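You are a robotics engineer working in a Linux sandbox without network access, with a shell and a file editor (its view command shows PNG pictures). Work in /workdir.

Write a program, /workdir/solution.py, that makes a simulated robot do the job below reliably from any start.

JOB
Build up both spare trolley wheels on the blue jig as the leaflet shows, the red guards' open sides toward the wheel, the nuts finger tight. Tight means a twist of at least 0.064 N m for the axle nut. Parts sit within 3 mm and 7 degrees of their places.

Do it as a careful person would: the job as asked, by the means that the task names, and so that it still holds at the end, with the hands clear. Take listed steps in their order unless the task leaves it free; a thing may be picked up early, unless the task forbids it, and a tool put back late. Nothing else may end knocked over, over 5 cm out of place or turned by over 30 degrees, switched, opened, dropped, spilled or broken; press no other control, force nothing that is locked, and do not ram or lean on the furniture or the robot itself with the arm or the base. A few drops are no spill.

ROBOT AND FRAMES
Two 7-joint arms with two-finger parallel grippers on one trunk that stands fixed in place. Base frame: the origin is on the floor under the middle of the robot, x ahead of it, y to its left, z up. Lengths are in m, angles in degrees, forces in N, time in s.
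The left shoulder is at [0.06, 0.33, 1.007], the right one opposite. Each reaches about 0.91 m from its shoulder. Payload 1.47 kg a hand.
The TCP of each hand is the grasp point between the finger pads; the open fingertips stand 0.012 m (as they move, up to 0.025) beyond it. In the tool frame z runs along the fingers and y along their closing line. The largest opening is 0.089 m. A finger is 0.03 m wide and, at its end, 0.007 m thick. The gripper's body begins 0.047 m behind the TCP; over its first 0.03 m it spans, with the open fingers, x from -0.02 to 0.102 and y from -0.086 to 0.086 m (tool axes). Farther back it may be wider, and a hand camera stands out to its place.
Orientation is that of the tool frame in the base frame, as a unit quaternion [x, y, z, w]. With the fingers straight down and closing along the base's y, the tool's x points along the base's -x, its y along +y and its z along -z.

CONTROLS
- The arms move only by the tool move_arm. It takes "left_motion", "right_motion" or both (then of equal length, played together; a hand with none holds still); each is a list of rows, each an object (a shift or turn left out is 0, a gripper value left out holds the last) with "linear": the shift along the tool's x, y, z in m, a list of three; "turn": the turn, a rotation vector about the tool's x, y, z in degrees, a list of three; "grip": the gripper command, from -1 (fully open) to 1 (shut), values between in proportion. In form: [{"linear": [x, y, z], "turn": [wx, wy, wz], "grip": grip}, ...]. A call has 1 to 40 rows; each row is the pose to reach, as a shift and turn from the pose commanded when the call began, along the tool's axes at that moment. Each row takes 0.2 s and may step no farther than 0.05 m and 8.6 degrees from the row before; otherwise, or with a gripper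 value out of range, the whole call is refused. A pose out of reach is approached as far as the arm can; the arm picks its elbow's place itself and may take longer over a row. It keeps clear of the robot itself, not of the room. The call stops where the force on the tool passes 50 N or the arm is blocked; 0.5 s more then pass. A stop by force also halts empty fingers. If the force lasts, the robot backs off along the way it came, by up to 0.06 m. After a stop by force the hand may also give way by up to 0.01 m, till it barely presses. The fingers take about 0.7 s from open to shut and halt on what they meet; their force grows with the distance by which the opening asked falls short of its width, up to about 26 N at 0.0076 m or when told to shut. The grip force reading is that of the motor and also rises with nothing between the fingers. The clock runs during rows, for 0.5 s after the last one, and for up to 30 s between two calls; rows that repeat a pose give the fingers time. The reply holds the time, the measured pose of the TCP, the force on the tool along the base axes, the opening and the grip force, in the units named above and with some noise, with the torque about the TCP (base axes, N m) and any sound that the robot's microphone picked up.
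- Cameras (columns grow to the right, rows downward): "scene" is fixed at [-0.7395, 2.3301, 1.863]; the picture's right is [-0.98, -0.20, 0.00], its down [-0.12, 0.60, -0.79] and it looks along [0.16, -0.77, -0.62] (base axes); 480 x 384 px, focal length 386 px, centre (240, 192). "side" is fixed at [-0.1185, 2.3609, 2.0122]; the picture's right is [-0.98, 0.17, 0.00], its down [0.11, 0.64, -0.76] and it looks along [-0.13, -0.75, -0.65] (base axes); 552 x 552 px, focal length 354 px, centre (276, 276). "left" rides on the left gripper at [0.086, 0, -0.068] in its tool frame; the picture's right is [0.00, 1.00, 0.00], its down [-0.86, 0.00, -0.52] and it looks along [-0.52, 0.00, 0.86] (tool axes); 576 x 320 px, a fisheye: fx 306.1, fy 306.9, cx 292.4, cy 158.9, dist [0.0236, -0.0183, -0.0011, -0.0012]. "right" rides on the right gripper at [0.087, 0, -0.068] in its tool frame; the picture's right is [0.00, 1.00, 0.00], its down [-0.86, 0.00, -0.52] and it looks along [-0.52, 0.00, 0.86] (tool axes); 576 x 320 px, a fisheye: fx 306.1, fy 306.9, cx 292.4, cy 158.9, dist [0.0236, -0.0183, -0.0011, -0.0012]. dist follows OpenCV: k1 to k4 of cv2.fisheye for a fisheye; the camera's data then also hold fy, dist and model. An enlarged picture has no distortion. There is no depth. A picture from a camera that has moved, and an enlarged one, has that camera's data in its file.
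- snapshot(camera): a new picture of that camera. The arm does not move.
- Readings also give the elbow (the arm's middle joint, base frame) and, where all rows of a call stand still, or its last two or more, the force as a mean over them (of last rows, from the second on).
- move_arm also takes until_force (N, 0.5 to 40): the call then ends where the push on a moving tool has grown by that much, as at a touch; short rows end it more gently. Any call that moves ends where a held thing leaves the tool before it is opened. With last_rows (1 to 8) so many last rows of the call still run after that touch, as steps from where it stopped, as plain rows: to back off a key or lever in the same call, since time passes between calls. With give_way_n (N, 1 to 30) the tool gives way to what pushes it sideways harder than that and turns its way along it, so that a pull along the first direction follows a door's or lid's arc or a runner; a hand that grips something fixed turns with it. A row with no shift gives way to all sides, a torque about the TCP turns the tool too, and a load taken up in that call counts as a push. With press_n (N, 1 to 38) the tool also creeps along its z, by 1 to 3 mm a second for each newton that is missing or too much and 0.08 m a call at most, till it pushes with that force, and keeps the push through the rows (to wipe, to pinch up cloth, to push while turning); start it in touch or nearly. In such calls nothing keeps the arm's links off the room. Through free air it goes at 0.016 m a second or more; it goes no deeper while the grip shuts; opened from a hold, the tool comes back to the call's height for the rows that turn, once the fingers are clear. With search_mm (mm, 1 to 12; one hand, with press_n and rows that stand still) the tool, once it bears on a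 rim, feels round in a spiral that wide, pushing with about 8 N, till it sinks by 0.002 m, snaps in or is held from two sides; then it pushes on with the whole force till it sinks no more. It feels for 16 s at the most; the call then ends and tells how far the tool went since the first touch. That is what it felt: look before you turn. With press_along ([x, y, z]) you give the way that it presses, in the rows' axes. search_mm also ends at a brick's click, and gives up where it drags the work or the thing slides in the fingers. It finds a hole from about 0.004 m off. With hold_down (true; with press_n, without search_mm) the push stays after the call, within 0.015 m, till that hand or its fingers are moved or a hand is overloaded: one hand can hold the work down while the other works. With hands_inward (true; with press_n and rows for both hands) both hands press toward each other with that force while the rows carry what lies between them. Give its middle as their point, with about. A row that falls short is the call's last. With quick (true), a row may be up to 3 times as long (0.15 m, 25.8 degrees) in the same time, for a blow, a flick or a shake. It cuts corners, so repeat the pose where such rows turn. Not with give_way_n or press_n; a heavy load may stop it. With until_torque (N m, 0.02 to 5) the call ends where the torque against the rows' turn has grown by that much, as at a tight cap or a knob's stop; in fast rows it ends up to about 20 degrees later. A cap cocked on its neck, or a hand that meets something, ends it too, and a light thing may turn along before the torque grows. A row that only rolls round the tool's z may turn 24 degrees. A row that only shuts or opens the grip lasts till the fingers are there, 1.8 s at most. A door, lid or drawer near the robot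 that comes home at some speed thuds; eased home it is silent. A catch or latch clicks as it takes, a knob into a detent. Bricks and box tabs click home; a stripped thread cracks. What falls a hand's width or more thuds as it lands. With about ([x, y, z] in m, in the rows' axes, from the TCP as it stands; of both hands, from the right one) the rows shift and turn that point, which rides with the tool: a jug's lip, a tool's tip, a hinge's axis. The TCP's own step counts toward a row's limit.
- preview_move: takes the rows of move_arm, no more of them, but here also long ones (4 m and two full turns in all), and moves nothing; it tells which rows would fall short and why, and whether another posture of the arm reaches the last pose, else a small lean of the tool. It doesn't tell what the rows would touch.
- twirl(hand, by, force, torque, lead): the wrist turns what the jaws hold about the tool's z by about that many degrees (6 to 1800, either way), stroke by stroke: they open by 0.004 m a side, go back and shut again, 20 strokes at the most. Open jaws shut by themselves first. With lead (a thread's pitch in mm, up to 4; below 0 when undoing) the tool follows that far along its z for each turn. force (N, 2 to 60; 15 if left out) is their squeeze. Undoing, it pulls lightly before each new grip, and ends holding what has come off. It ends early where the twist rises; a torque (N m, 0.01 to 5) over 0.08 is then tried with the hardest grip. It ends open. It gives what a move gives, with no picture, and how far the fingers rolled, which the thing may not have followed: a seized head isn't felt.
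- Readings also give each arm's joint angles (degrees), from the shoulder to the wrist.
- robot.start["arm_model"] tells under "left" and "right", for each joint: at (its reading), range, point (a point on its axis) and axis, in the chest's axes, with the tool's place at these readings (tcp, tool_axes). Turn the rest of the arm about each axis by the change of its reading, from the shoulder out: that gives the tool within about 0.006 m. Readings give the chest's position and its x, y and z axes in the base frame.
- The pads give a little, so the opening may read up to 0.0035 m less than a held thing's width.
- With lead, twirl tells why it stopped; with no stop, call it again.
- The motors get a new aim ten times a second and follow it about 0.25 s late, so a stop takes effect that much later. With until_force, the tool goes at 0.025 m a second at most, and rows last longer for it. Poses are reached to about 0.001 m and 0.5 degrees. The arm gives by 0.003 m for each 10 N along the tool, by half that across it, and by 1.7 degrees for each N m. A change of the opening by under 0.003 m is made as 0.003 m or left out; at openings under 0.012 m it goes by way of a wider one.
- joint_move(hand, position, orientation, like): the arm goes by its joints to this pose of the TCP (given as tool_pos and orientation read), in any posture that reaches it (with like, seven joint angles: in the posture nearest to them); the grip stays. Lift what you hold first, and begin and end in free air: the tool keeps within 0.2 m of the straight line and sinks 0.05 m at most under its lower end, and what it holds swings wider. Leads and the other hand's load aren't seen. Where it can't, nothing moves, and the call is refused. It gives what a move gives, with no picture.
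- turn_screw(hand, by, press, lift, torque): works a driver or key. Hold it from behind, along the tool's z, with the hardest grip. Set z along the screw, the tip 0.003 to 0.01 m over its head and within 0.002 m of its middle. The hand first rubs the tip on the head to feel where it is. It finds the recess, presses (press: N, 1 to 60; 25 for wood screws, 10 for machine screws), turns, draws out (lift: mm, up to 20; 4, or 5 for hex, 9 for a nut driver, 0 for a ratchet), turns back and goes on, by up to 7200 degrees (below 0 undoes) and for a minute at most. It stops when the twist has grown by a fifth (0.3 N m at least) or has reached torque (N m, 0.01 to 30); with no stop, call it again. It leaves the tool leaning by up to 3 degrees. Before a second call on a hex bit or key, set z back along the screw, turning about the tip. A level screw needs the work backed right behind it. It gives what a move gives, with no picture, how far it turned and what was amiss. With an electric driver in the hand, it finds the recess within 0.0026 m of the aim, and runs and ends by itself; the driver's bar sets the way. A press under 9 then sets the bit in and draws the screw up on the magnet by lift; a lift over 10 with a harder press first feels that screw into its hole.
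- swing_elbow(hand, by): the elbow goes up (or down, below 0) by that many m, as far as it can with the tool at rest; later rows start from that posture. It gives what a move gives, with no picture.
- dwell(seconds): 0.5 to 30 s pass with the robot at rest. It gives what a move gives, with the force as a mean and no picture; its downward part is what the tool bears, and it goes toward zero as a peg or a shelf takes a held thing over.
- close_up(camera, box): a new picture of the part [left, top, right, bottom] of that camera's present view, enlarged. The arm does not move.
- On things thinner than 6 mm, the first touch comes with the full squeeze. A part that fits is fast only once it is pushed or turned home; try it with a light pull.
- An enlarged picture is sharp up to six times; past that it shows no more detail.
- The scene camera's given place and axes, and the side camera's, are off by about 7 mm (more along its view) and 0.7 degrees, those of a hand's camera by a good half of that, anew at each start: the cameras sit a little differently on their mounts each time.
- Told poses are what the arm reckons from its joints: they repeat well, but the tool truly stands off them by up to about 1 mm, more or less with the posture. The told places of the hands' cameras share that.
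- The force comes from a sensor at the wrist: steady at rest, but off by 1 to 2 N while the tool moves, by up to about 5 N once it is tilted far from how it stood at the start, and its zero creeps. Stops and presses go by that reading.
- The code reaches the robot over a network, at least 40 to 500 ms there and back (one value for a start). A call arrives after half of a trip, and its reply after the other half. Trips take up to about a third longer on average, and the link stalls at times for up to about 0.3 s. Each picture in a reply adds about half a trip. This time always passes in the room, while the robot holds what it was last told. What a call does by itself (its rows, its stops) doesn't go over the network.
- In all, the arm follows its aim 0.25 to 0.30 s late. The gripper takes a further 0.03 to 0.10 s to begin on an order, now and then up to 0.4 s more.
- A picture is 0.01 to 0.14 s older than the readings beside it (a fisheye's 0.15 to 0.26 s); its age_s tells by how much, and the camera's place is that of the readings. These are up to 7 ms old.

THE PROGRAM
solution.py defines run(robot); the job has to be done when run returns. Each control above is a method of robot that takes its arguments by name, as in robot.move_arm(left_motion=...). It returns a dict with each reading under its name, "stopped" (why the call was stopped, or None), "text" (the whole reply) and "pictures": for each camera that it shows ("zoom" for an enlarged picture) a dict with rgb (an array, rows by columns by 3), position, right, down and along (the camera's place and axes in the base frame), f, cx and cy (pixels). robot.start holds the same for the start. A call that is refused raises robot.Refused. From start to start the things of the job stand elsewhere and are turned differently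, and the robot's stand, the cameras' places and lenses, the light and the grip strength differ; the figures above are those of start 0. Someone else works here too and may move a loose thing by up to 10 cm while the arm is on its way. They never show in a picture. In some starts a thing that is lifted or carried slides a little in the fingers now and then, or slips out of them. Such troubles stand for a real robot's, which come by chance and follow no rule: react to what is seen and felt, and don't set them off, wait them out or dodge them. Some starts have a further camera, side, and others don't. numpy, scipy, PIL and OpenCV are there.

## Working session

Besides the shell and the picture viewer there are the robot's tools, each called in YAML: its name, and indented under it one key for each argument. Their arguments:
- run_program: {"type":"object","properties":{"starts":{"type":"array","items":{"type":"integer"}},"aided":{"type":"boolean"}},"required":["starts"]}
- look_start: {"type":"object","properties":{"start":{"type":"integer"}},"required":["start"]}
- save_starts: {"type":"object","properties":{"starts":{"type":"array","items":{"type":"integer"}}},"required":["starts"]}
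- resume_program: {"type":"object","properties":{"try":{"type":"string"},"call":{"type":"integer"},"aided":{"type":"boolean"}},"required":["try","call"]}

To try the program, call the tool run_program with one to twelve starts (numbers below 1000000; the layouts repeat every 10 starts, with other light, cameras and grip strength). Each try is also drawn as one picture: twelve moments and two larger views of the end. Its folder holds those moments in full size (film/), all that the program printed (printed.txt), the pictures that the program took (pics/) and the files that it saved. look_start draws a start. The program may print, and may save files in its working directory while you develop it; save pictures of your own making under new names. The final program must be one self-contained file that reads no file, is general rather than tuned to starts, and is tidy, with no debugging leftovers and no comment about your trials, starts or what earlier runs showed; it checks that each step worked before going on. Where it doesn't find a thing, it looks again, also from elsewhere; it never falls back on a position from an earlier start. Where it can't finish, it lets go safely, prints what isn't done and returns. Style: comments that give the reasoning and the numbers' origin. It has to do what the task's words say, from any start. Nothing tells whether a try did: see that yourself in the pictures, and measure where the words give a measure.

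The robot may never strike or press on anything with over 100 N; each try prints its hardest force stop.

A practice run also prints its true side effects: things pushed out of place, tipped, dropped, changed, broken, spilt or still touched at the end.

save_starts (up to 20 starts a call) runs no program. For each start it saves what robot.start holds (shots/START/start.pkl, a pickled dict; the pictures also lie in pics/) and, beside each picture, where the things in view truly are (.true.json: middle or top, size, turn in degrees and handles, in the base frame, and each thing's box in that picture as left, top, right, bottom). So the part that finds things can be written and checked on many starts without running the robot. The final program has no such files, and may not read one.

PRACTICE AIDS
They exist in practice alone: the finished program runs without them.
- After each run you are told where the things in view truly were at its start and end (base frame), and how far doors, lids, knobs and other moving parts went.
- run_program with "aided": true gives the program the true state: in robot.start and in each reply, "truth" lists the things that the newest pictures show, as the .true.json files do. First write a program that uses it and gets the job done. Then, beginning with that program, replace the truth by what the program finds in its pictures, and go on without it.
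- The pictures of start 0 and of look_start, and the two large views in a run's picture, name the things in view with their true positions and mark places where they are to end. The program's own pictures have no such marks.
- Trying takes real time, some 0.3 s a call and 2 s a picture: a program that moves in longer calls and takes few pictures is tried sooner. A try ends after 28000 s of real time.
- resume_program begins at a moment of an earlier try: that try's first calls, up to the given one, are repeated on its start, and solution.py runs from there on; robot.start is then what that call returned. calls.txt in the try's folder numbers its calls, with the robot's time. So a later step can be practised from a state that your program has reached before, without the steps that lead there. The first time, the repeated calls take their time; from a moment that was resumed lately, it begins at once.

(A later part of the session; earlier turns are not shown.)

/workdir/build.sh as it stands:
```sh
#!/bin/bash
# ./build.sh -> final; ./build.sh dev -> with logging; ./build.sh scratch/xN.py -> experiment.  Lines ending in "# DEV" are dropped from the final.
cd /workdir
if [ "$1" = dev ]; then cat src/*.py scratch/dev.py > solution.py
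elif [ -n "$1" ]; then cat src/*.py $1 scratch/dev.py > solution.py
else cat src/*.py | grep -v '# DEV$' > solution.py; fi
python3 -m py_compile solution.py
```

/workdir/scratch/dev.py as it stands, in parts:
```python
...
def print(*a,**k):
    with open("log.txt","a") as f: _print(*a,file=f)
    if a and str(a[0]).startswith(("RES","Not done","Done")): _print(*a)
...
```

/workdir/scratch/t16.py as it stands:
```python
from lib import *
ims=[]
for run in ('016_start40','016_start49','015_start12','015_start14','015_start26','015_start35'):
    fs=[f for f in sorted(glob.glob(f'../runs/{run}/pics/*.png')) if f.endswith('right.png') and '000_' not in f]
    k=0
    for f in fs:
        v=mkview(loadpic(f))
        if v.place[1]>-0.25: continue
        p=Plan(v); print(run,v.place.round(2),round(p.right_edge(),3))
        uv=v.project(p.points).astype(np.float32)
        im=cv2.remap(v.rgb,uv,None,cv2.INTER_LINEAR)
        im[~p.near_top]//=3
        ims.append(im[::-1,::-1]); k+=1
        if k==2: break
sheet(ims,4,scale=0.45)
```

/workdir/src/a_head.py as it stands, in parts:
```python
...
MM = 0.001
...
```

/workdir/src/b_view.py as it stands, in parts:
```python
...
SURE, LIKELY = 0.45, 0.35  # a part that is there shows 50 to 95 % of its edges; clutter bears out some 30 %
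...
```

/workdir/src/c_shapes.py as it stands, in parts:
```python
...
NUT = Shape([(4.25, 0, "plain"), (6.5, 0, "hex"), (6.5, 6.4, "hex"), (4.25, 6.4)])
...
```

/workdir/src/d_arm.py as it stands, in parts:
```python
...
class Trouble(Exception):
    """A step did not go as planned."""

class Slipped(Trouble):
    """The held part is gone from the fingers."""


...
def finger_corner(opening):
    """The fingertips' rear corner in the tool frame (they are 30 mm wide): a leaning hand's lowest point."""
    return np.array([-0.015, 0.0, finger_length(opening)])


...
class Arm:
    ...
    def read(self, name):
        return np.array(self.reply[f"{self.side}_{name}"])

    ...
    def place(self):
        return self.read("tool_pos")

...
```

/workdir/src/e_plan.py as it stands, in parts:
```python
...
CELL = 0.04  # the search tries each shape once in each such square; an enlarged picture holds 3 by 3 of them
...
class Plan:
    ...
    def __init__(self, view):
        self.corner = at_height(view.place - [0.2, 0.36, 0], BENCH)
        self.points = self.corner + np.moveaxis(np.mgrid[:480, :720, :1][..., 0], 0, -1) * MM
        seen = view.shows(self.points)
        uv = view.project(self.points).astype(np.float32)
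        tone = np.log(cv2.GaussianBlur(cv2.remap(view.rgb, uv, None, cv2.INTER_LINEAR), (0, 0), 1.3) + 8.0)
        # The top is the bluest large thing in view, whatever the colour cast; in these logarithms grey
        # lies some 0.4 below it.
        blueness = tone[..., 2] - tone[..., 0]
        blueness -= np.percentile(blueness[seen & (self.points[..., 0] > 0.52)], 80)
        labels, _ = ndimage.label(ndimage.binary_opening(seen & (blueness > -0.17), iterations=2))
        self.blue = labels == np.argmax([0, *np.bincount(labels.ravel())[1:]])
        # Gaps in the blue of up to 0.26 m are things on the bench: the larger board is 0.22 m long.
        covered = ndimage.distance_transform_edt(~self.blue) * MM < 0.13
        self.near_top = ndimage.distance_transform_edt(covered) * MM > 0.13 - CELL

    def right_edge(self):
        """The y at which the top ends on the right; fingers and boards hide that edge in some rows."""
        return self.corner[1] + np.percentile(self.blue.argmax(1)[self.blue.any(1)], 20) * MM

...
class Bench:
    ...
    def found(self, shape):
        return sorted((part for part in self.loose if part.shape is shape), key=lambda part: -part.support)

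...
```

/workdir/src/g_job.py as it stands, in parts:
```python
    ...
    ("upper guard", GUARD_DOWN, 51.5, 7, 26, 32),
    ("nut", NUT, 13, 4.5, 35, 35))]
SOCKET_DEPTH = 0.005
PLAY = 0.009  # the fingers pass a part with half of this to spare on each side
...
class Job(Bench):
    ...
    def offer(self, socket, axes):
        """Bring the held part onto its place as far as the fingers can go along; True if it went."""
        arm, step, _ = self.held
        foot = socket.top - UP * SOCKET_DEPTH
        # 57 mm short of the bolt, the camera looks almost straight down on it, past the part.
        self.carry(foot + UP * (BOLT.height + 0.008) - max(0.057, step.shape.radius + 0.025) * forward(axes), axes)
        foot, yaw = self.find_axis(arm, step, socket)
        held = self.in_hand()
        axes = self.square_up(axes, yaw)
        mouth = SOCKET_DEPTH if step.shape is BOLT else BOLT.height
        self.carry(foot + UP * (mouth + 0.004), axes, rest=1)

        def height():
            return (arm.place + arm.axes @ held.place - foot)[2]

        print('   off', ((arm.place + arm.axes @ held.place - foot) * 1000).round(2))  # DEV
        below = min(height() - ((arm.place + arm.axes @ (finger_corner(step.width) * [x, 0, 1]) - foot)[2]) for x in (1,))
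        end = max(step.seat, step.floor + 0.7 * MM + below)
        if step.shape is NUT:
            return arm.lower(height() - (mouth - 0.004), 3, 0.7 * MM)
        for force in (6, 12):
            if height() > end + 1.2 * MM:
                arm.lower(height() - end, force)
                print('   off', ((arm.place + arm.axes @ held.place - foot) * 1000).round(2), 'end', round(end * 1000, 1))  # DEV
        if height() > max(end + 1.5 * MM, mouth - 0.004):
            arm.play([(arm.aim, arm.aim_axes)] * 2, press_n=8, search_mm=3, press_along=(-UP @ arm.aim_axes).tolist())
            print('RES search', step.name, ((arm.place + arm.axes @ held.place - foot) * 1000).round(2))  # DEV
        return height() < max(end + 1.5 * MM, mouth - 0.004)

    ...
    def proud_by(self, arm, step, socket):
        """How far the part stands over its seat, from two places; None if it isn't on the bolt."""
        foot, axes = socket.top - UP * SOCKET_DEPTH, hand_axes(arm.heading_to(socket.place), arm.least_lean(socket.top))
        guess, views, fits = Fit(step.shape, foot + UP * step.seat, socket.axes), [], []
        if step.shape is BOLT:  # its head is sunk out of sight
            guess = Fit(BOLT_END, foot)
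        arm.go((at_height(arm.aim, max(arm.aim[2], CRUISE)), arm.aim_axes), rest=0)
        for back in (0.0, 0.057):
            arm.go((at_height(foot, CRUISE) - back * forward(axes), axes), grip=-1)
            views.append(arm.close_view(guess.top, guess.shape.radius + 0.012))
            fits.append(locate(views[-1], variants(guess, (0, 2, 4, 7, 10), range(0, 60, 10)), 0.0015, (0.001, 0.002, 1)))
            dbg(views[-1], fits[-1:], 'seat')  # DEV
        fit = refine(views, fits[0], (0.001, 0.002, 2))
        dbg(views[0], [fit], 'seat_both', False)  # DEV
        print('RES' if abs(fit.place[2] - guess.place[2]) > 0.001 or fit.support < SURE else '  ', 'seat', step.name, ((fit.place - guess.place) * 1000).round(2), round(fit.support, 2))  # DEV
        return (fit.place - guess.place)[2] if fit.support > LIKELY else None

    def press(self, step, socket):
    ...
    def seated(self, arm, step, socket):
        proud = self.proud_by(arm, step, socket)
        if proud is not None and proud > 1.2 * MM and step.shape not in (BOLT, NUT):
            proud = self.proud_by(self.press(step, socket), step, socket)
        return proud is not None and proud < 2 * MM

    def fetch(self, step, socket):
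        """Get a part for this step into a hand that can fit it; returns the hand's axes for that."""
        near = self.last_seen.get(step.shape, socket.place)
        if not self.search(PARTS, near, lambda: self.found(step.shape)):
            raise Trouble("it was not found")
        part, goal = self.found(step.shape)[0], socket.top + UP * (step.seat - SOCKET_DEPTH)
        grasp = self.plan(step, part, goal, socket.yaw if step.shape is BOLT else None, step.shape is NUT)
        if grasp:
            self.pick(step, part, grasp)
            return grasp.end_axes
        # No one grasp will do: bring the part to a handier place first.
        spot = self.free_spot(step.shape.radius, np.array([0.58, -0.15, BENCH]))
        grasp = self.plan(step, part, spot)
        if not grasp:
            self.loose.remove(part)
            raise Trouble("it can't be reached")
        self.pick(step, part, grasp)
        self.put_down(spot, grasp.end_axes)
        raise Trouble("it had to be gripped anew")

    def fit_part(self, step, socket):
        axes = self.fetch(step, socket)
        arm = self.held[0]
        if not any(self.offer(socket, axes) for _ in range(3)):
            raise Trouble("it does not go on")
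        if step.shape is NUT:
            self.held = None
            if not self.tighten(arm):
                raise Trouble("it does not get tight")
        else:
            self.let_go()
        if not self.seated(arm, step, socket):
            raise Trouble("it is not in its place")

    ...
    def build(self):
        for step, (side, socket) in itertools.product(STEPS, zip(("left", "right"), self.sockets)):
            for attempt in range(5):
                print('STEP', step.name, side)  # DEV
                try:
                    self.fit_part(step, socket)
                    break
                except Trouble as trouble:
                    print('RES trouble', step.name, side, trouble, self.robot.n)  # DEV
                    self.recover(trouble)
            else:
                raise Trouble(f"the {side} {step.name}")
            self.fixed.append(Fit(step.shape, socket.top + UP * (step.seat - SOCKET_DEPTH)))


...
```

View /workdir/scratch/a.png

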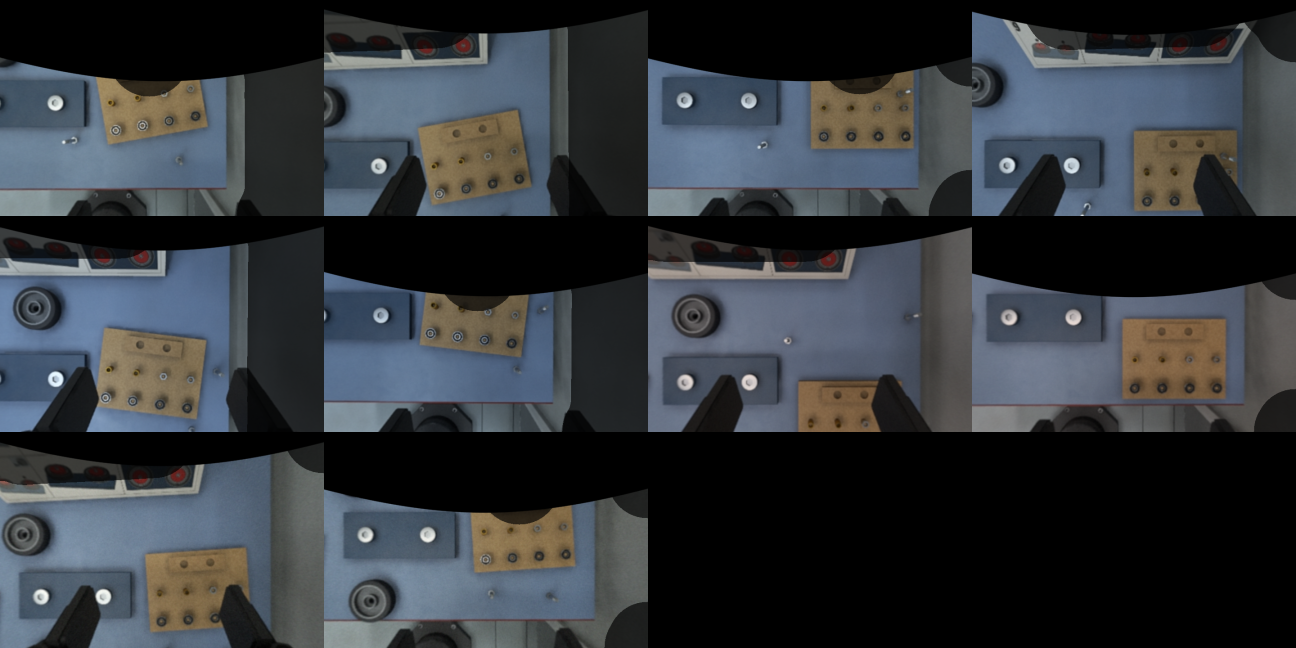

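```bash
cd /workdir; python3 - <<'E'
p='src/e_plan.py'; s=open(p).read()
a=s.index("        # Gaps in the blue"); b=s.index("    def right_edge")
s=s[:a]+'''        # Things on the bench lie within the top's hull.  So does the leaflet at its back, beyond the jig and
        # the boards; unlike them it has no top behind it.
        hull = cv2.convexHull(np.argwhere(self.blue)[:, ::-1].astype(np.int32))
        top = cv2.fillConvexPoly(np.zeros_like(labels), hull, 1) > 0
        top &= (np.cumsum(self.blue[::-1], 0)[::-1] > 0) | (self.points[..., 0] < 0.8)
        self.near_top = ndimage.distance_transform_edt(~top) * MM < CELL

'''+s[b:]
open(p,'w').write(s)

p='src/g_job.py'; s=open(p).read()
s=s.replace('''("nut", NUT, 13, 4.5, 35, 35))]
SOCKET_DEPTH = 0.005''','''("nut", NUT, 13, 4.5, 35.3, 35))]
SOCKET_DEPTH = 0.0042''')
s=s.replace('''        below = min(height() - ((arm.place + arm.axes @ (finger_corner(step.width) * [x, 0, 1]) - foot)[2]) for x in (1,))
''','''        below = (arm.axes @ (held.place - finger_corner(step.width)))[2]
''')
s=s.replace('''        return (fit.place - guess.place)[2] if fit.support > LIKELY else None
''','''        return (fit.place - guess.place)[2] if max(f.support for f in fits) > LIKELY else None
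''')
s=s.replace('''abs(fit.place[2] - guess.place[2]) > 0.001 or fit.support < SURE''','''abs(fit.place[2] - guess.place[2]) > 0.0013 or max(f.support for f in fits) < SURE''')
s=s.replace('''        return proud is not None and proud < 2 * MM''','''        return proud is not None and proud < 2.5 * MM''')
s=s.replace('''        if not self.seated(arm, step, socket):
            raise Trouble("it is not in its place")''','''        if not self.seated(arm, step, socket):
            raise Fatal("it is not in its place")''')
s=s.replace('''            raise Trouble("it was not found")''','''            raise Fatal("it was not found")''')
s=s.replace('''                except Trouble as trouble:
                    print('RES trouble\'''','''                except Fatal:
                    raise
                except Trouble as trouble:
                    print('RES trouble\'''')
open(p,'w').write(s)
p='src/d_arm.py'; s=open(p).read()
s=s.replace('''class Slipped(Trouble):''','''class Fatal(Trouble):
    """Trying again would not help."""


class Slipped(Trouble):''')
open(p,'w').write(s)
E
cd scratch; python3 t16.py >/dev/null; cd ..; ./build.sh dev
```

```text
(no output)
```

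View /workdir/scratch/a.png

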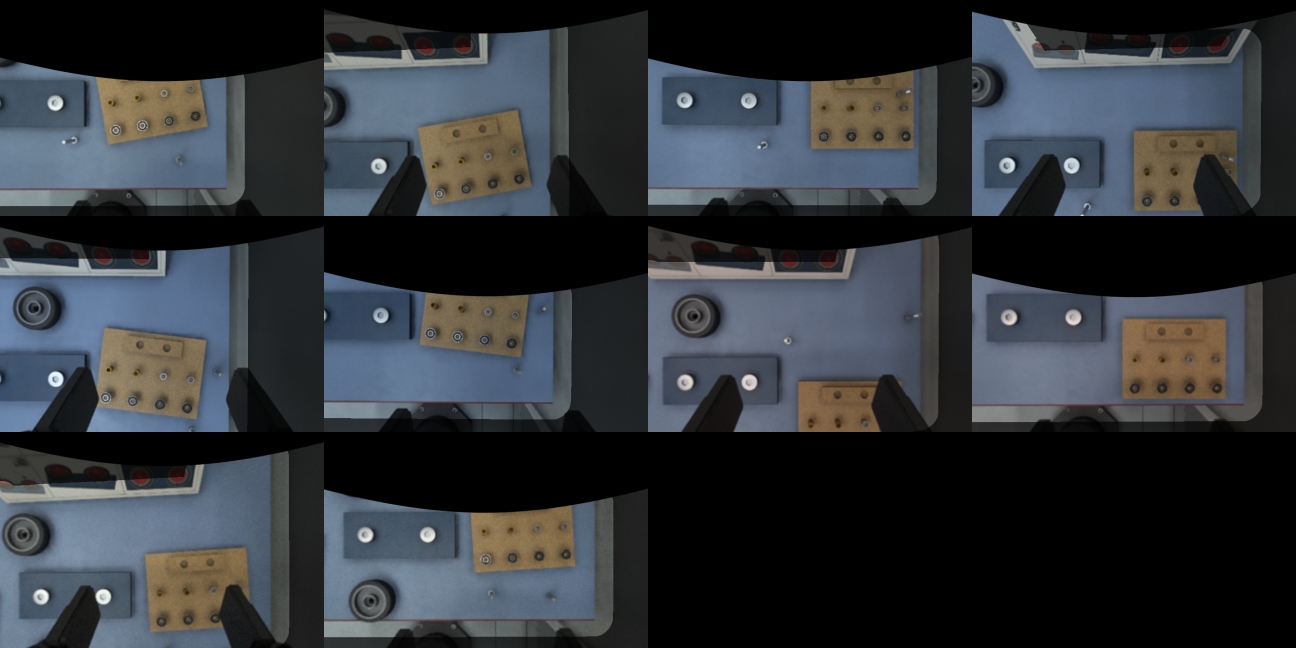

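run_program:
  starts: [50,51,52,53,54,55,56,57,58,59]
  aided: true

```text
start 50: the program ran to its end; ended at 556 s after 306 calls; force stops 0; side effects: tw wheel1 is still touched; picture: runs/017_start50/film.png
truly, at the start (base frame, m): axle bolt middle [0.605, -0.129, 0.761], turned -22.0 degrees; thread guard middle [0.595, 0.256, 0.762], turned 13.0 degrees; thread guard middle [0.679, 0.276, 0.756], turned 13.0 degrees; ball bearing middle [0.628, -0.225, 0.761], turned 10.0 degrees; ball bearing middle [0.637, -0.28, 0.761], turned 10.0 degrees; brass spacer middle [0.685, -0.215, 0.763], turned 10.0 degrees; spare wheel middle [0.81, 0.03, 0.752], turned -119.0 degrees; axle bolt middle [0.562, -0.358, 0.761], turned -72.0 degrees; thread guard middle [0.615, 0.172, 0.762], turned 13.0 degrees; thread guard middle [0.699, 0.192, 0.756], turned 13.0 degrees; ball bearing middle [0.647, -0.335, 0.761], turned 10.0 degrees; ball bearing middle [0.657, -0.39, 0.761], turned 10.0 degrees; brass spacer middle [0.695, -0.27, 0.763], turned 10.0 degrees; spare wheel middle [0.904, 0.173, 0.752], turned -93.0 degrees; axle nut middle [0.704, -0.325, 0.761], turned 10.0 degrees; axle nut middle [0.714, -0.38, 0.761], turned 10.0 degrees
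truly, at the end (base frame, m): axle bolt middle [0.701, 0.02, 0.777], turned -34.0 degrees; thread guard middle [0.694, 0.025, 0.774], turned 23.0 degrees; thread guard middle [0.679, 0.276, 0.756], turned 13.0 degrees; ball bearing middle [0.697, 0.022, 0.775], turned 51.0 degrees; ball bearing middle [0.637, -0.28, 0.761], turned 10.0 degrees; brass spacer middle [0.685, -0.1, 0.78], turned 21.0 degrees; spare wheel middle [0.733, 0.031, 0.776], turned -58.0 degrees; axle bolt middle [0.685, -0.1, 0.781], turned -30.0 degrees; thread guard middle [0.686, -0.1, 0.769], turned -9.0 degrees; thread guard middle [0.699, 0.192, 0.756], turned 13.0 degrees; ball bearing middle [0.647, -0.335, 0.761], turned 10.0 degrees; ball bearing middle [0.685, -0.1, 0.771], turned 38.0 degrees; brass spacer middle [0.704, 0.018, 0.779], turned 18.0 degrees; spare wheel middle [0.542, 0.33, 0.994], turned -85.0 degrees; axle nut middle [0.704, -0.325, 0.761], turned 10.0 degrees; axle nut middle [0.714, -0.38, 0.761], turned 10.0 degrees
RES search bolt [ 0.78  0.23 -3.  ]
RES seat lower bearing [1.05 0.03 1.36] 0.41
RES trouble wheel left the part slipped out of the fingers 290
RES trouble wheel left its place on the jig can't be seen 303
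Not done: the left arm fell short

start 51: the program ran to its end; ended at 1154 s after 573 calls; force stops 0; side effects: none; picture: runs/017_start51/film.png
truly, at the start (base frame, m): axle bolt middle [0.526, -0.061, 0.761], turned 122.0 degrees; thread guard middle [0.596, 0.305, 0.762], turned -10.0 degrees; thread guard middle [0.681, 0.29, 0.756], turned -10.0 degrees; ball bearing middle [0.607, -0.237, 0.761], turned -6.0 degrees; ball bearing middle [0.601, -0.293, 0.761], turned -6.0 degrees; brass spacer middle [0.665, -0.243, 0.763], turned -6.0 degrees; spare wheel middle [0.815, 0.028, 0.752], turned -178.0 degrees; axle bolt middle [0.808, -0.148, 0.761], turned 57.0 degrees; thread guard middle [0.581, 0.221, 0.762], turned -10.0 degrees; thread guard middle [0.665, 0.205, 0.756], turned -10.0 degrees; ball bearing middle [0.595, -0.348, 0.761], turned -6.0 degrees; ball bearing middle [0.589, -0.404, 0.761], turned -6.0 degrees; brass spacer middle [0.659, -0.299, 0.763], turned -6.0 degrees; spare wheel middle [0.862, 0.208, 0.752], turned 61.0 degrees; axle nut middle [0.652, -0.355, 0.761], turned -6.0 degrees; axle nut middle [0.646, -0.41, 0.761], turned -6.0 degrees
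truly, at the end (base frame, m): axle bolt middle [0.685, 0.03, 0.781], turned 147.0 degrees; thread guard middle [0.685, 0.03, 0.769], turned -37.0 degrees; thread guard middle [0.685, 0.03, 0.791], turned -36.0 degrees; spare wheel middle [0.685, 0.03, 0.78], turned 174.0 degrees; axle bolt middle [0.685, -0.1, 0.781], turned 90.0 degrees; thread guard middle [0.685, -0.1, 0.769], turned -36.0 degrees; thread guard middle [0.685, -0.1, 0.79], turned -33.0 degrees; spare wheel middle [0.684, -0.1, 0.78], turned 35.0 degrees; axle nut middle [0.685, 0.03, 0.801], turned -25.0 degrees; axle nut middle [0.705, 0.021, 0.799], turned 48.0 degrees; axle parts board middle [0.656, -0.327, 0.751], turned -96.0 degrees; guard board middle [0.631, 0.255, 0.752], turned -100.0 degrees; pink box inner wall middle [0.675, 0.472, 0.741], turned to 0.0 degrees (shut 90.0, open 0.0); pink box left front ear middle [0.564, 0.526, 0.741], turned to -0.0 degrees (shut 90.0, open 0.0); pink box wall top middle [0.675, 0.499, 0.741], turned to -0.0 degrees (shut 90.0, open 0.0); pink box front wall middle [0.675, 0.527, 0.741], turned to -0.0 degrees (shut 90.0, open 0.0)
truly, parts that move: pink box inner wall turns from 90 (shut) to 0 (open) degrees: 0 at the start, 0 to 0 on the way, 0 at the end; pink box wall top turns from 90 (shut) to 0 (open) degrees: -0 at the start, -0 to -0 on the way, -0 at the end; pink box left front ear turns from 90 (shut) to 0 (open) degrees: -0 at the start, -0 to -0 on the way, -0 at the end; pink box front wall turns from 90 (shut) to 0 (open) degrees: -0 at the start, -0 to -0 on the way, -0 at the end; pink box right front ear turns from 90 (shut) to 0 (open) degrees: -0 at the start, -0 to -0 on the way, -0 at the end
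RES search bolt [ 2.93 -0.78  6.05]
RES trouble bolt left the left arm fell short 120
RES trouble bolt right the part slipped out of the fingers 156
RES search bolt [ 0.58  0.49 -2.84]
RES trouble nut left it does not get tight 454
RES trouble nut left it does not get tight 473
Not done: it was not found

start 52: the program ran to its end; ended at 379 s after 241 calls; force stops 0; side effects: none; picture: runs/017_start52/film.png
truly, at the start (base frame, m): axle bolt middle [0.572, -0.383, 0.761], turned 110.0 degrees; thread guard middle [0.615, 0.279, 0.762], turned -29.0 degrees; thread guard middle [0.69, 0.237, 0.756], turned -29.0 degrees; ball bearing middle [0.648, -0.203, 0.761], turned -7.0 degrees; ball bearing middle [0.641, -0.259, 0.761], turned -7.0 degrees; brass spacer middle [0.705, -0.21, 0.763], turned -7.0 degrees; spare wheel middle [0.831, -0.054, 0.752], turned 171.0 degrees; axle bolt middle [0.699, -0.436, 0.761], turned 153.0 degrees; thread guard middle [0.573, 0.204, 0.762], turned -29.0 degrees; thread guard middle [0.649, 0.162, 0.756], turned -29.0 degrees; ball bearing middle [0.635, -0.314, 0.761], turned -7.0 degrees; ball bearing middle [0.628, -0.37, 0.761], turned -7.0 degrees; brass spacer middle [0.699, -0.266, 0.763], turned -7.0 degrees; spare wheel middle [0.915, 0.18, 0.752], turned -32.0 degrees; axle nut middle [0.692, -0.321, 0.761], turned -7.0 degrees; axle nut middle [0.686, -0.377, 0.761], turned -7.0 degrees
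truly, at the end (base frame, m): axle bolt middle [0.685, 0.03, 0.781], turned 148.0 degrees; thread guard middle [0.615, 0.279, 0.762], turned -29.0 degrees; thread guard middle [0.69, 0.237, 0.756], turned -29.0 degrees; ball bearing middle [0.648, -0.203, 0.761], turned -7.0 degrees; ball bearing middle [0.641, -0.259, 0.761], turned -7.0 degrees; brass spacer middle [0.705, -0.21, 0.763], turned -7.0 degrees; spare wheel middle [0.831, -0.054, 0.752], turned 171.0 degrees; axle bolt middle [0.653, -0.118, 0.759], turned 69.0 degrees; thread guard middle [0.573, 0.204, 0.762], turned -29.0 degrees; thread guard middle [0.649, 0.162, 0.756], turned -29.0 degrees; ball bearing middle [0.635, -0.314, 0.761], turned -7.0 degrees; ball bearing middle [0.628, -0.37, 0.761], turned -7.0 degrees; brass spacer middle [0.699, -0.266, 0.763], turned -7.0 degrees; spare wheel middle [0.915, 0.18, 0.752], turned -32.0 degrees; axle nut middle [0.692, -0.321, 0.761], turned -7.0 degrees; axle nut middle [0.686, -0.377, 0.761], turned -7.0 degrees
RES search bolt [ 1.89  0.96 -4.02]
RES trouble bolt right the part slipped out of the fingers 136
RES trouble bolt right it is no longer where it was seen 141
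Not done: it was not found

start 53: the program ran to its end; ended at 1087 s after 450 calls; force stops 0; side effects: none; picture: runs/017_start53/film.png
truly, at the start (base frame, m): axle bolt middle [0.565, -0.097, 0.761], turned 19.0 degrees; thread guard middle [0.59, 0.315, 0.762], turned -7.0 degrees; thread guard middle [0.676, 0.305, 0.756], turned -7.0 degrees; ball bearing middle [0.658, -0.202, 0.761], turned -6.0 degrees; ball bearing middle [0.652, -0.257, 0.761], turned -6.0 degrees; spare wheel middle [0.817, -0.018, 0.752], turned 46.0 degrees; axle bolt middle [0.564, -0.165, 0.761], turned -10.0 degrees; thread guard middle [0.58, 0.23, 0.762], turned -7.0 degrees; thread guard middle [0.665, 0.22, 0.756], turned -7.0 degrees; ball bearing middle [0.645, -0.313, 0.761], turned -6.0 degrees; ball bearing middle [0.639, -0.369, 0.761], turned -6.0 degrees; brass spacer middle [0.709, -0.264, 0.763], turned -6.0 degrees; spare wheel middle [0.883, 0.285, 0.752], turned 156.0 degrees; axle nut middle [0.703, -0.319, 0.761], turned -6.0 degrees; axle nut middle [0.697, -0.375, 0.761], turned -6.0 degrees
truly, at the end (base frame, m): axle bolt middle [0.685, 0.03, 0.781], turned 26.0 degrees; thread guard middle [0.685, -0.1, 0.769], turned -49.0 degrees; thread guard middle [0.685, 0.03, 0.79], turned -35.0 degrees; ball bearing middle [0.685, 0.03, 0.771], turned 7.0 degrees; ball bearing middle [0.685, -0.1, 0.788], turned -3.0 degrees; brass spacer middle [0.685, -0.1, 0.78], turned -3.0 degrees; spare wheel middle [0.685, 0.03, 0.78], turned 49.0 degrees; axle bolt middle [0.685, -0.1, 0.781], turned -34.0 degrees; thread guard middle [0.685, 0.03, 0.769], turned -25.0 degrees; thread guard middle [0.685, -0.1, 0.79], turned -39.0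 degrees; ball bearing middle [0.685, 0.03, 0.788], turned 16.0 degrees; ball bearing middle [0.685, -0.1, 0.771], turned 9.0 degrees; brass spacer middle [0.685, 0.03, 0.78], turned 11.0 degrees; spare wheel middle [0.685, -0.1, 0.78], turned 117.0 degrees; axle nut middle [0.685, 0.03, 0.799], turned 176.0 degrees; axle nut middle [0.685, -0.1, 0.799], turned 166.0 degrees
RES seat upper bearing [-0.03  0.44  4.25] 0.3
RES seat nut [ 0.31 -0.09  1.53] 0.62
Done

start 54: the program ran to its end; ended at 1002 s after 442 calls; force stops 0; side effects: none; picture: runs/017_start54/film.png
truly, at the start (base frame, m): axle bolt middle [0.769, -0.276, 0.761], turned -74.0 degrees; thread guard middle [0.604, 0.176, 0.762], turned -14.0 degrees; thread guard middle [0.687, 0.155, 0.756], turned -14.0 degrees; ball bearing middle [0.54, -0.324, 0.761], turned 0.0 degrees; ball bearing middle [0.54, -0.38, 0.761], turned 0.0 degrees; brass spacer middle [0.598, -0.324, 0.763], turned 0.0 degrees; spare wheel middle [0.82, -0.086, 0.752], turned -150.0 degrees; axle bolt middle [0.82, -0.535, 0.761], turned -104.0 degrees; thread guard middle [0.583, 0.092, 0.762], turned -14.0 degrees; thread guard middle [0.666, 0.072, 0.756], turned -14.0 degrees; ball bearing middle [0.54, -0.436, 0.761], turned 0.0 degrees; ball bearing middle [0.54, -0.492, 0.761], turned 0.0 degrees; brass spacer middle [0.598, -0.38, 0.763], turned 0.0 degrees; spare wheel middle [0.868, 0.131, 0.752], turned 100.0 degrees; axle nut middle [0.598, -0.436, 0.761], turned 0.0 degrees; axle nut middle [0.598, -0.492, 0.761], turned 0.0 degrees
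truly, at the end (base frame, m): axle bolt middle [0.685, -0.07, 0.781], turned -34.0 degrees; thread guard middle [0.685, -0.2, 0.769], turned -45.0 degrees; thread guard middle [0.685, -0.2, 0.79], turned -42.0 degrees; ball bearing middle [0.685, -0.2, 0.771], turned 8.0 degrees; ball bearing middle [0.685, -0.2, 0.788], turned 15.0 degrees; brass spacer middle [0.685, -0.07, 0.78], turned 15.0 degrees; spare wheel middle [0.685, -0.07, 0.78], turned -151.0 degrees; axle bolt middle [0.685, -0.2, 0.781], turned -90.0 degrees; thread guard middle [0.685, -0.07, 0.769], turned -38.0 degrees; thread guard middle [0.685, -0.07, 0.79], turned -16.0 degrees; brass spacer middle [0.685, -0.2, 0.78], turned 13.0 degrees; spare wheel middle [0.685, -0.2, 0.78], turned 69.0 degrees; axle nut middle [0.685, -0.2, 0.799], turned -139.0 degrees; axle nut middle [0.685, -0.07, 0.799], turned -132.0 degrees; axle parts board middle [0.598, -0.408, 0.751], turned -90.0 degrees; pink box left front ear middle [0.564, 0.426, 0.741], turned to -0.0 degrees (shut 90.0, open 0.0)
truly, parts that move: pink box left front ear turns from 90 (shut) to 0 (open) degrees: -0 at the start, -0 to -0 on the way, -0 at the end
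RES search bolt [ 0.9  0.6 -2.4]
RES search bolt [ 5.76  1.26 -0.82]
RES seat nut [1.71 0.51 1.71] 0.53
RES seat nut [ 0.98 -0.02  1.77] 0.56
Done

start 55: the program ran to its end; ended at 1154 s after 537 calls; force stops 0; side effects: none; picture: runs/017_start55/film.png
truly, at the start (base frame, m): axle bolt middle [0.558, -0.333, 0.761], turned -95.0 degrees; thread guard middle [0.582, 0.177, 0.762], turned -7.0 degrees; thread guard middle [0.667, 0.167, 0.756], turned -7.0 degrees; ball bearing middle [0.633, -0.321, 0.761], turned 4.0 degrees; ball bearing middle [0.636, -0.376, 0.761], turned 4.0 degrees; brass spacer middle [0.69, -0.317, 0.763], turned 4.0 degrees; spare wheel middle [0.545, -0.077, 0.752], turned -83.0 degrees; axle bolt middle [0.552, -0.462, 0.761], turned -105.0 degrees; thread guard middle [0.571, 0.092, 0.762], turned -7.0 degrees; thread guard middle [0.657, 0.081, 0.756], turned -7.0 degrees; ball bearing middle [0.64, -0.432, 0.761], turned 4.0 degrees; ball bearing middle [0.643, -0.488, 0.761], turned 4.0 degrees; brass spacer middle [0.694, -0.373, 0.763], turned 4.0 degrees; spare wheel middle [0.815, -0.032, 0.752], turned 98.0 degrees; axle nut middle [0.697, -0.429, 0.761], turned 4.0 degrees; axle nut middle [0.701, -0.485, 0.761], turned 4.0 degrees
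truly, at the end (base frame, m): axle bolt middle [0.685, -0.2, 0.781], turned -91.0 degrees; thread guard middle [0.685, -0.2, 0.769], turned -41.0 degrees; thread guard middle [0.685, -0.2, 0.79], turned -36.0 degrees; spare wheel middle [0.685, -0.2, 0.78], turned -101.0 degrees; axle bolt middle [0.685, -0.07, 0.781], turned -94.0 degrees; thread guard middle [0.685, -0.07, 0.769], turned -25.0 degrees; thread guard middle [0.685, -0.07, 0.79], turned -22.0 degrees; spare wheel middle [0.685, -0.07, 0.78], turned 96.0 degrees; axle nut middle [0.685, -0.2, 0.801], turned 41.0 degrees; axle nut middle [0.685, -0.07, 0.799], turned -132.0 degrees; pink box left front ear middle [0.564, 0.426, 0.741], turned to -0.0 degrees (shut 90.0, open 0.0); pink box inner wall middle [0.675, 0.372, 0.741], turned to 0.0 degrees (shut 90.0, open 0.0); pink box wall top middle [0.675, 0.399, 0.741], turned to -0.0 degrees (shut 90.0, open 0.0); axle parts board middle [0.696, -0.401, 0.751], turned -86.0 degrees; pink box front wall middle [0.675, 0.427, 0.741], turned to -0.0 degrees (shut 90.0, open 0.0); pink box left side middle [0.564, 0.533, 0.741], turned to 0.0 degrees (shut 90.0, open 0.0)
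truly, parts that move: pink box left front ear turns from 90 (shut) to 0 (open) degrees: -0 at the start, -0 to -0 on the way, -0 at the end; pink box inner wall turns from 90 (shut) to 0 (open) degrees: 0 at the start, 0 to 0 on the way, 0 at the end; pink box wall top turns from 90 (shut) to 0 (open) degrees: -0 at the start, -0 to -0 on the way, -0 at the end; pink box front wall turns from 90 (shut) to 0 (open) degrees: -0 at the start, -0 to -0 on the way, -0 at the end; pink box left side turns from 90 (shut) to 0 (open) degrees: 0 at the start, 0 to 0 on the way, 0 at the end; pink box right front ear turns from 90 (shut) to 0 (open) degrees: -0 at the start, -0 to -0 on the way, -0 at the end; pink box right side turns from 90 (shut) to 0 (open) degrees: 0 at the start, 0 to 0 on the way, 0 at the end
RES trouble nut right it does not get tight 441
Not done: it was not found

start 56: the program ran to its end; ended at 972 s after 536 calls; force stops 0; side effects: none; picture: runs/017_start56/film.png
truly, at the start (base frame, m): axle bolt middle [0.531, -0.38, 0.761], turned 62.0 degrees; thread guard middle [0.596, 0.281, 0.762], turned 14.0 degrees; thread guard middle [0.679, 0.302, 0.756], turned 14.0 degrees; ball bearing middle [0.584, -0.215, 0.761], turned 5.0 degrees; ball bearing middle [0.589, -0.27, 0.761], turned 5.0 degrees; brass spacer middle [0.642, -0.209, 0.763], turned 5.0 degrees; spare wheel middle [0.821, 0.035, 0.752], turned 59.0 degrees; axle bolt middle [0.867, -0.301, 0.761], turned 145.0 degrees; thread guard middle [0.617, 0.198, 0.762], turned 14.0 degrees; thread guard middle [0.7, 0.219, 0.756], turned 14.0 degrees; ball bearing middle [0.594, -0.326, 0.761], turned 5.0 degrees; ball bearing middle [0.599, -0.382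, 0.761], turned 5.0 degrees; brass spacer middle [0.647, -0.265, 0.763], turned 5.0 degrees; spare wheel middle [0.889, 0.195, 0.752], turned 18.0 degrees; axle nut middle [0.652, -0.321, 0.761], turned 5.0 degrees; axle nut middle [0.657, -0.377, 0.761], turned 5.0 degrees
truly, at the end (base frame, m): axle bolt middle [0.685, -0.1, 0.781], turned 92.0 degrees; thread guard middle [0.685, -0.1, 0.769], turned -17.0 degrees; thread guard middle [0.685, 0.03, 0.79], turned -15.0 degrees; spare wheel middle [0.686, 0.03, 0.78], turned 49.0 degrees; axle bolt middle [0.685, 0.03, 0.781], turned 146.0 degrees; thread guard middle [0.685, 0.03, 0.769], turned -3.0 degrees; thread guard middle [0.685, -0.1, 0.79], turned -10.0 degrees; spare wheel middle [0.685, -0.099, 0.78], turned -8.0 degrees; axle nut middle [0.652, -0.321, 0.761], turned 5.0 degrees; axle nut middle [0.685, 0.03, 0.799], turned -124.0 degrees; axle parts board middle [0.65, -0.293, 0.751], turned -85.0 degrees; guard board middle [0.648, 0.25, 0.752], turned -76.0 degrees; pink box inner wall middle [0.675, 0.472, 0.741], turned to 0.0 degrees (shut 90.0, open 0.0); pink box left front ear middle [0.564, 0.526, 0.741], turned to -0.0 degrees (shut 90.0, open 0.0); pink box wall top middle [0.675, 0.499, 0.741], turned to -0.0 degrees (shut 90.0, open 0.0); pink box front wall middle [0.675, 0.527, 0.741], turned to -0.0 degrees (shut 90.0, open 0.0)
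truly, parts that move: pink box inner wall turns from 90 (shut) to 0 (open) degrees: 0 at the start, 0 to 0 on the way, 0 at the end; pink box wall top turns from 90 (shut) to 0 (open) degrees: -0 at the start, -0 to -0 on the way, -0 at the end; pink box left front ear turns from 90 (shut) to 0 (open) degrees: -0 at the start, -0 to -0 on the way, -0 at the end; pink box front wall turns from 90 (shut) to 0 (open) degrees: -0 at the start, -0 to -0 on the way, -0 at the end; pink box right front ear turns from 90 (shut) to 0 (open) degrees: -0 at the start, -0 to -0 on the way, -0 at the end
RES search bolt [ 1.62  0.63 -1.66]
RES seat upper bearing [-0.19 -1.03  4.97] 0.5
Not done: it was not found

start 57: the program ran to its end; ended at 317 s after 219 calls; force stops 0; side effects: none; picture: runs/017_start57/film.png
truly, at the start (base frame, m): 
truly, at the end (base frame, m): 
Not done: it was not found

start 58: the program ran to its end; ended at 1002 s after 508 calls; force stops 0; side effects: none; picture: runs/017_start58/film.png
truly, at the start (base frame, m): axle bolt middle [0.567, -0.157, 0.761], turned 65.0 degrees; thread guard middle [0.562, 0.288, 0.762], turned -2.0 degrees; thread guard middle [0.648, 0.286, 0.756], turned -2.0 degrees; ball bearing middle [0.673, -0.208, 0.761], turned -1.0 degrees; ball bearing middle [0.672, -0.264, 0.761], turned -1.0 degrees; brass spacer middle [0.731, -0.209, 0.763], turned -1.0 degrees; spare wheel middle [0.874, 0.154, 0.752], turned -124.0 degrees; axle bolt middle [0.553, -0.088, 0.761], turned -7.0 degrees; thread guard middle [0.56, 0.202, 0.762], turned -2.0 degrees; thread guard middle [0.646, 0.2, 0.756], turned -2.0 degrees; ball bearing middle [0.671, -0.32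, 0.761], turned -1.0 degrees; ball bearing middle [0.671, -0.376, 0.761], turned -1.0 degrees; brass spacer middle [0.73, -0.265, 0.763], turned -1.0 degrees; spare wheel middle [0.908, 0.29, 0.752], turned 172.0 degrees; axle nut middle [0.729, -0.321, 0.761], turned -1.0 degrees; axle nut middle [0.729, -0.377, 0.761], turned -1.0 degrees
truly, at the end (base frame, m): axle bolt middle [0.685, -0.1, 0.781], turned 86.0 degrees; thread guard middle [0.685, -0.1, 0.769], turned -37.0 degrees; thread guard middle [0.685, 0.03, 0.79], turned -24.0 degrees; ball bearing middle [0.685, 0.03, 0.771], turned 15.0 degrees; ball bearing middle [0.685, -0.1, 0.788], turned 8.0 degrees; brass spacer middle [0.685, -0.1, 0.78], turned 3.0 degrees; spare wheel middle [0.685, -0.1, 0.78], turned -152.0 degrees; axle bolt middle [0.685, 0.03, 0.781], turned 26.0 degrees; thread guard middle [0.685, 0.03, 0.769], turned -15.0 degrees; thread guard middle [0.685, -0.1, 0.79], turned -27.0 degrees; ball bearing middle [0.685, 0.03, 0.788], turned 27.0 degrees; ball bearing middle [0.685, -0.1, 0.771], turned 21.0 degrees; brass spacer middle [0.685, 0.03, 0.78], turned 23.0 degrees; spare wheel middle [0.685, 0.03, 0.78], turned 147.0 degrees; axle nut middle [0.685, -0.1, 0.799], turned 166.0 degrees; axle nut middle [0.685, 0.03, 0.799], turned -124.0 degrees
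RES seat upper bearing [-0.78  1.58  3.32] 0.47
RES seat upper bearing [ 0.88 -0.08  5.63] 0.45
RES trouble nut left the part slipped out of the fingers 442
RES seat nut [0.94 0.19 1.89] 0.54
Done

start 59: the program ran to its end; ended at 382 s after 205 calls; force stops 0; side effects: none; picture: runs/017_start59/film.png
truly, at the start (base frame, m): axle bolt middle [0.593, -0.227, 0.761], turned -105.0 degrees; thread guard middle [0.585, 0.176, 0.762], turned 16.0 degrees; thread guard middle [0.668, 0.2, 0.756], turned 16.0 degrees; ball bearing middle [0.612, -0.353, 0.761], turned 0.0 degrees; ball bearing middle [0.613, -0.409, 0.761], turned 0.0 degrees; brass spacer middle [0.67, -0.353, 0.763], turned 0.0 degrees; spare wheel middle [0.849, -0.001, 0.752], turned -95.0 degrees; axle bolt middle [0.703, -0.515, 0.771], turned 45.0 degrees; thread guard middle [0.609, 0.094, 0.762], turned 16.0 degrees; thread guard middle [0.692, 0.118, 0.756], turned 16.0 degrees; ball bearing middle [0.613, -0.465, 0.761], turned 0.0 degrees; ball bearing middle [0.614, -0.521, 0.761], turned 0.0 degrees; brass spacer middle [0.671, -0.409, 0.763], turned 0.0 degrees; spare wheel middle [0.896, 0.143, 0.752], turned 34.0 degrees; axle nut middle [0.671, -0.465, 0.761], turned 0.0 degrees; axle nut middle [0.672, -0.521, 0.761], turned 0.0 degrees
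truly, at the end (base frame, m): axle bolt middle [0.685, -0.07, 0.781], turned -90.0 degrees; thread guard middle [0.602, 0.031, 0.75], turned 27.0 degrees; thread guard middle [0.668, 0.2, 0.756], turned 16.0 degrees; ball bearing middle [0.612, -0.353, 0.761], turned 0.0 degrees; ball bearing middle [0.613, -0.409, 0.761], turned 0.0 degrees; brass spacer middle [0.67, -0.353, 0.763], turned 0.0 degrees; spare wheel middle [0.849, -0.001, 0.752], turned -95.0 degrees; axle bolt middle [0.685, -0.2, 0.781], turned 91.0 degrees; thread guard middle [0.685, -0.07, 0.769], turned 2.0 degrees; thread guard middle [0.692, 0.118, 0.756], turned 16.0 degrees; ball bearing middle [0.613, -0.465, 0.761], turned 0.0 degrees; ball bearing middle [0.614, -0.521, 0.761], turned 0.0 degrees; brass spacer middle [0.671, -0.409, 0.763], turned 0.0 degrees; spare wheel middle [0.896, 0.143, 0.752], turned 34.0 degrees; axle nut middle [0.671, -0.465, 0.761], turned 0.0 degrees; axle nut middle [0.672, -0.521, 0.761], turned 0.0 degrees
RES search bolt [ 0.62  0.57 -4.33]
RES trouble lower guard right the part slipped out of the fingers 173
RES trouble lower guard right it is no longer where it was seen 182
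RES trouble lower guard right it is no longer where it was seen 189
RES trouble lower guard right it is no longer where it was seen 196
RES trouble lower guard right it is no longer where it was seen 203
Not done: the right lower guard
```

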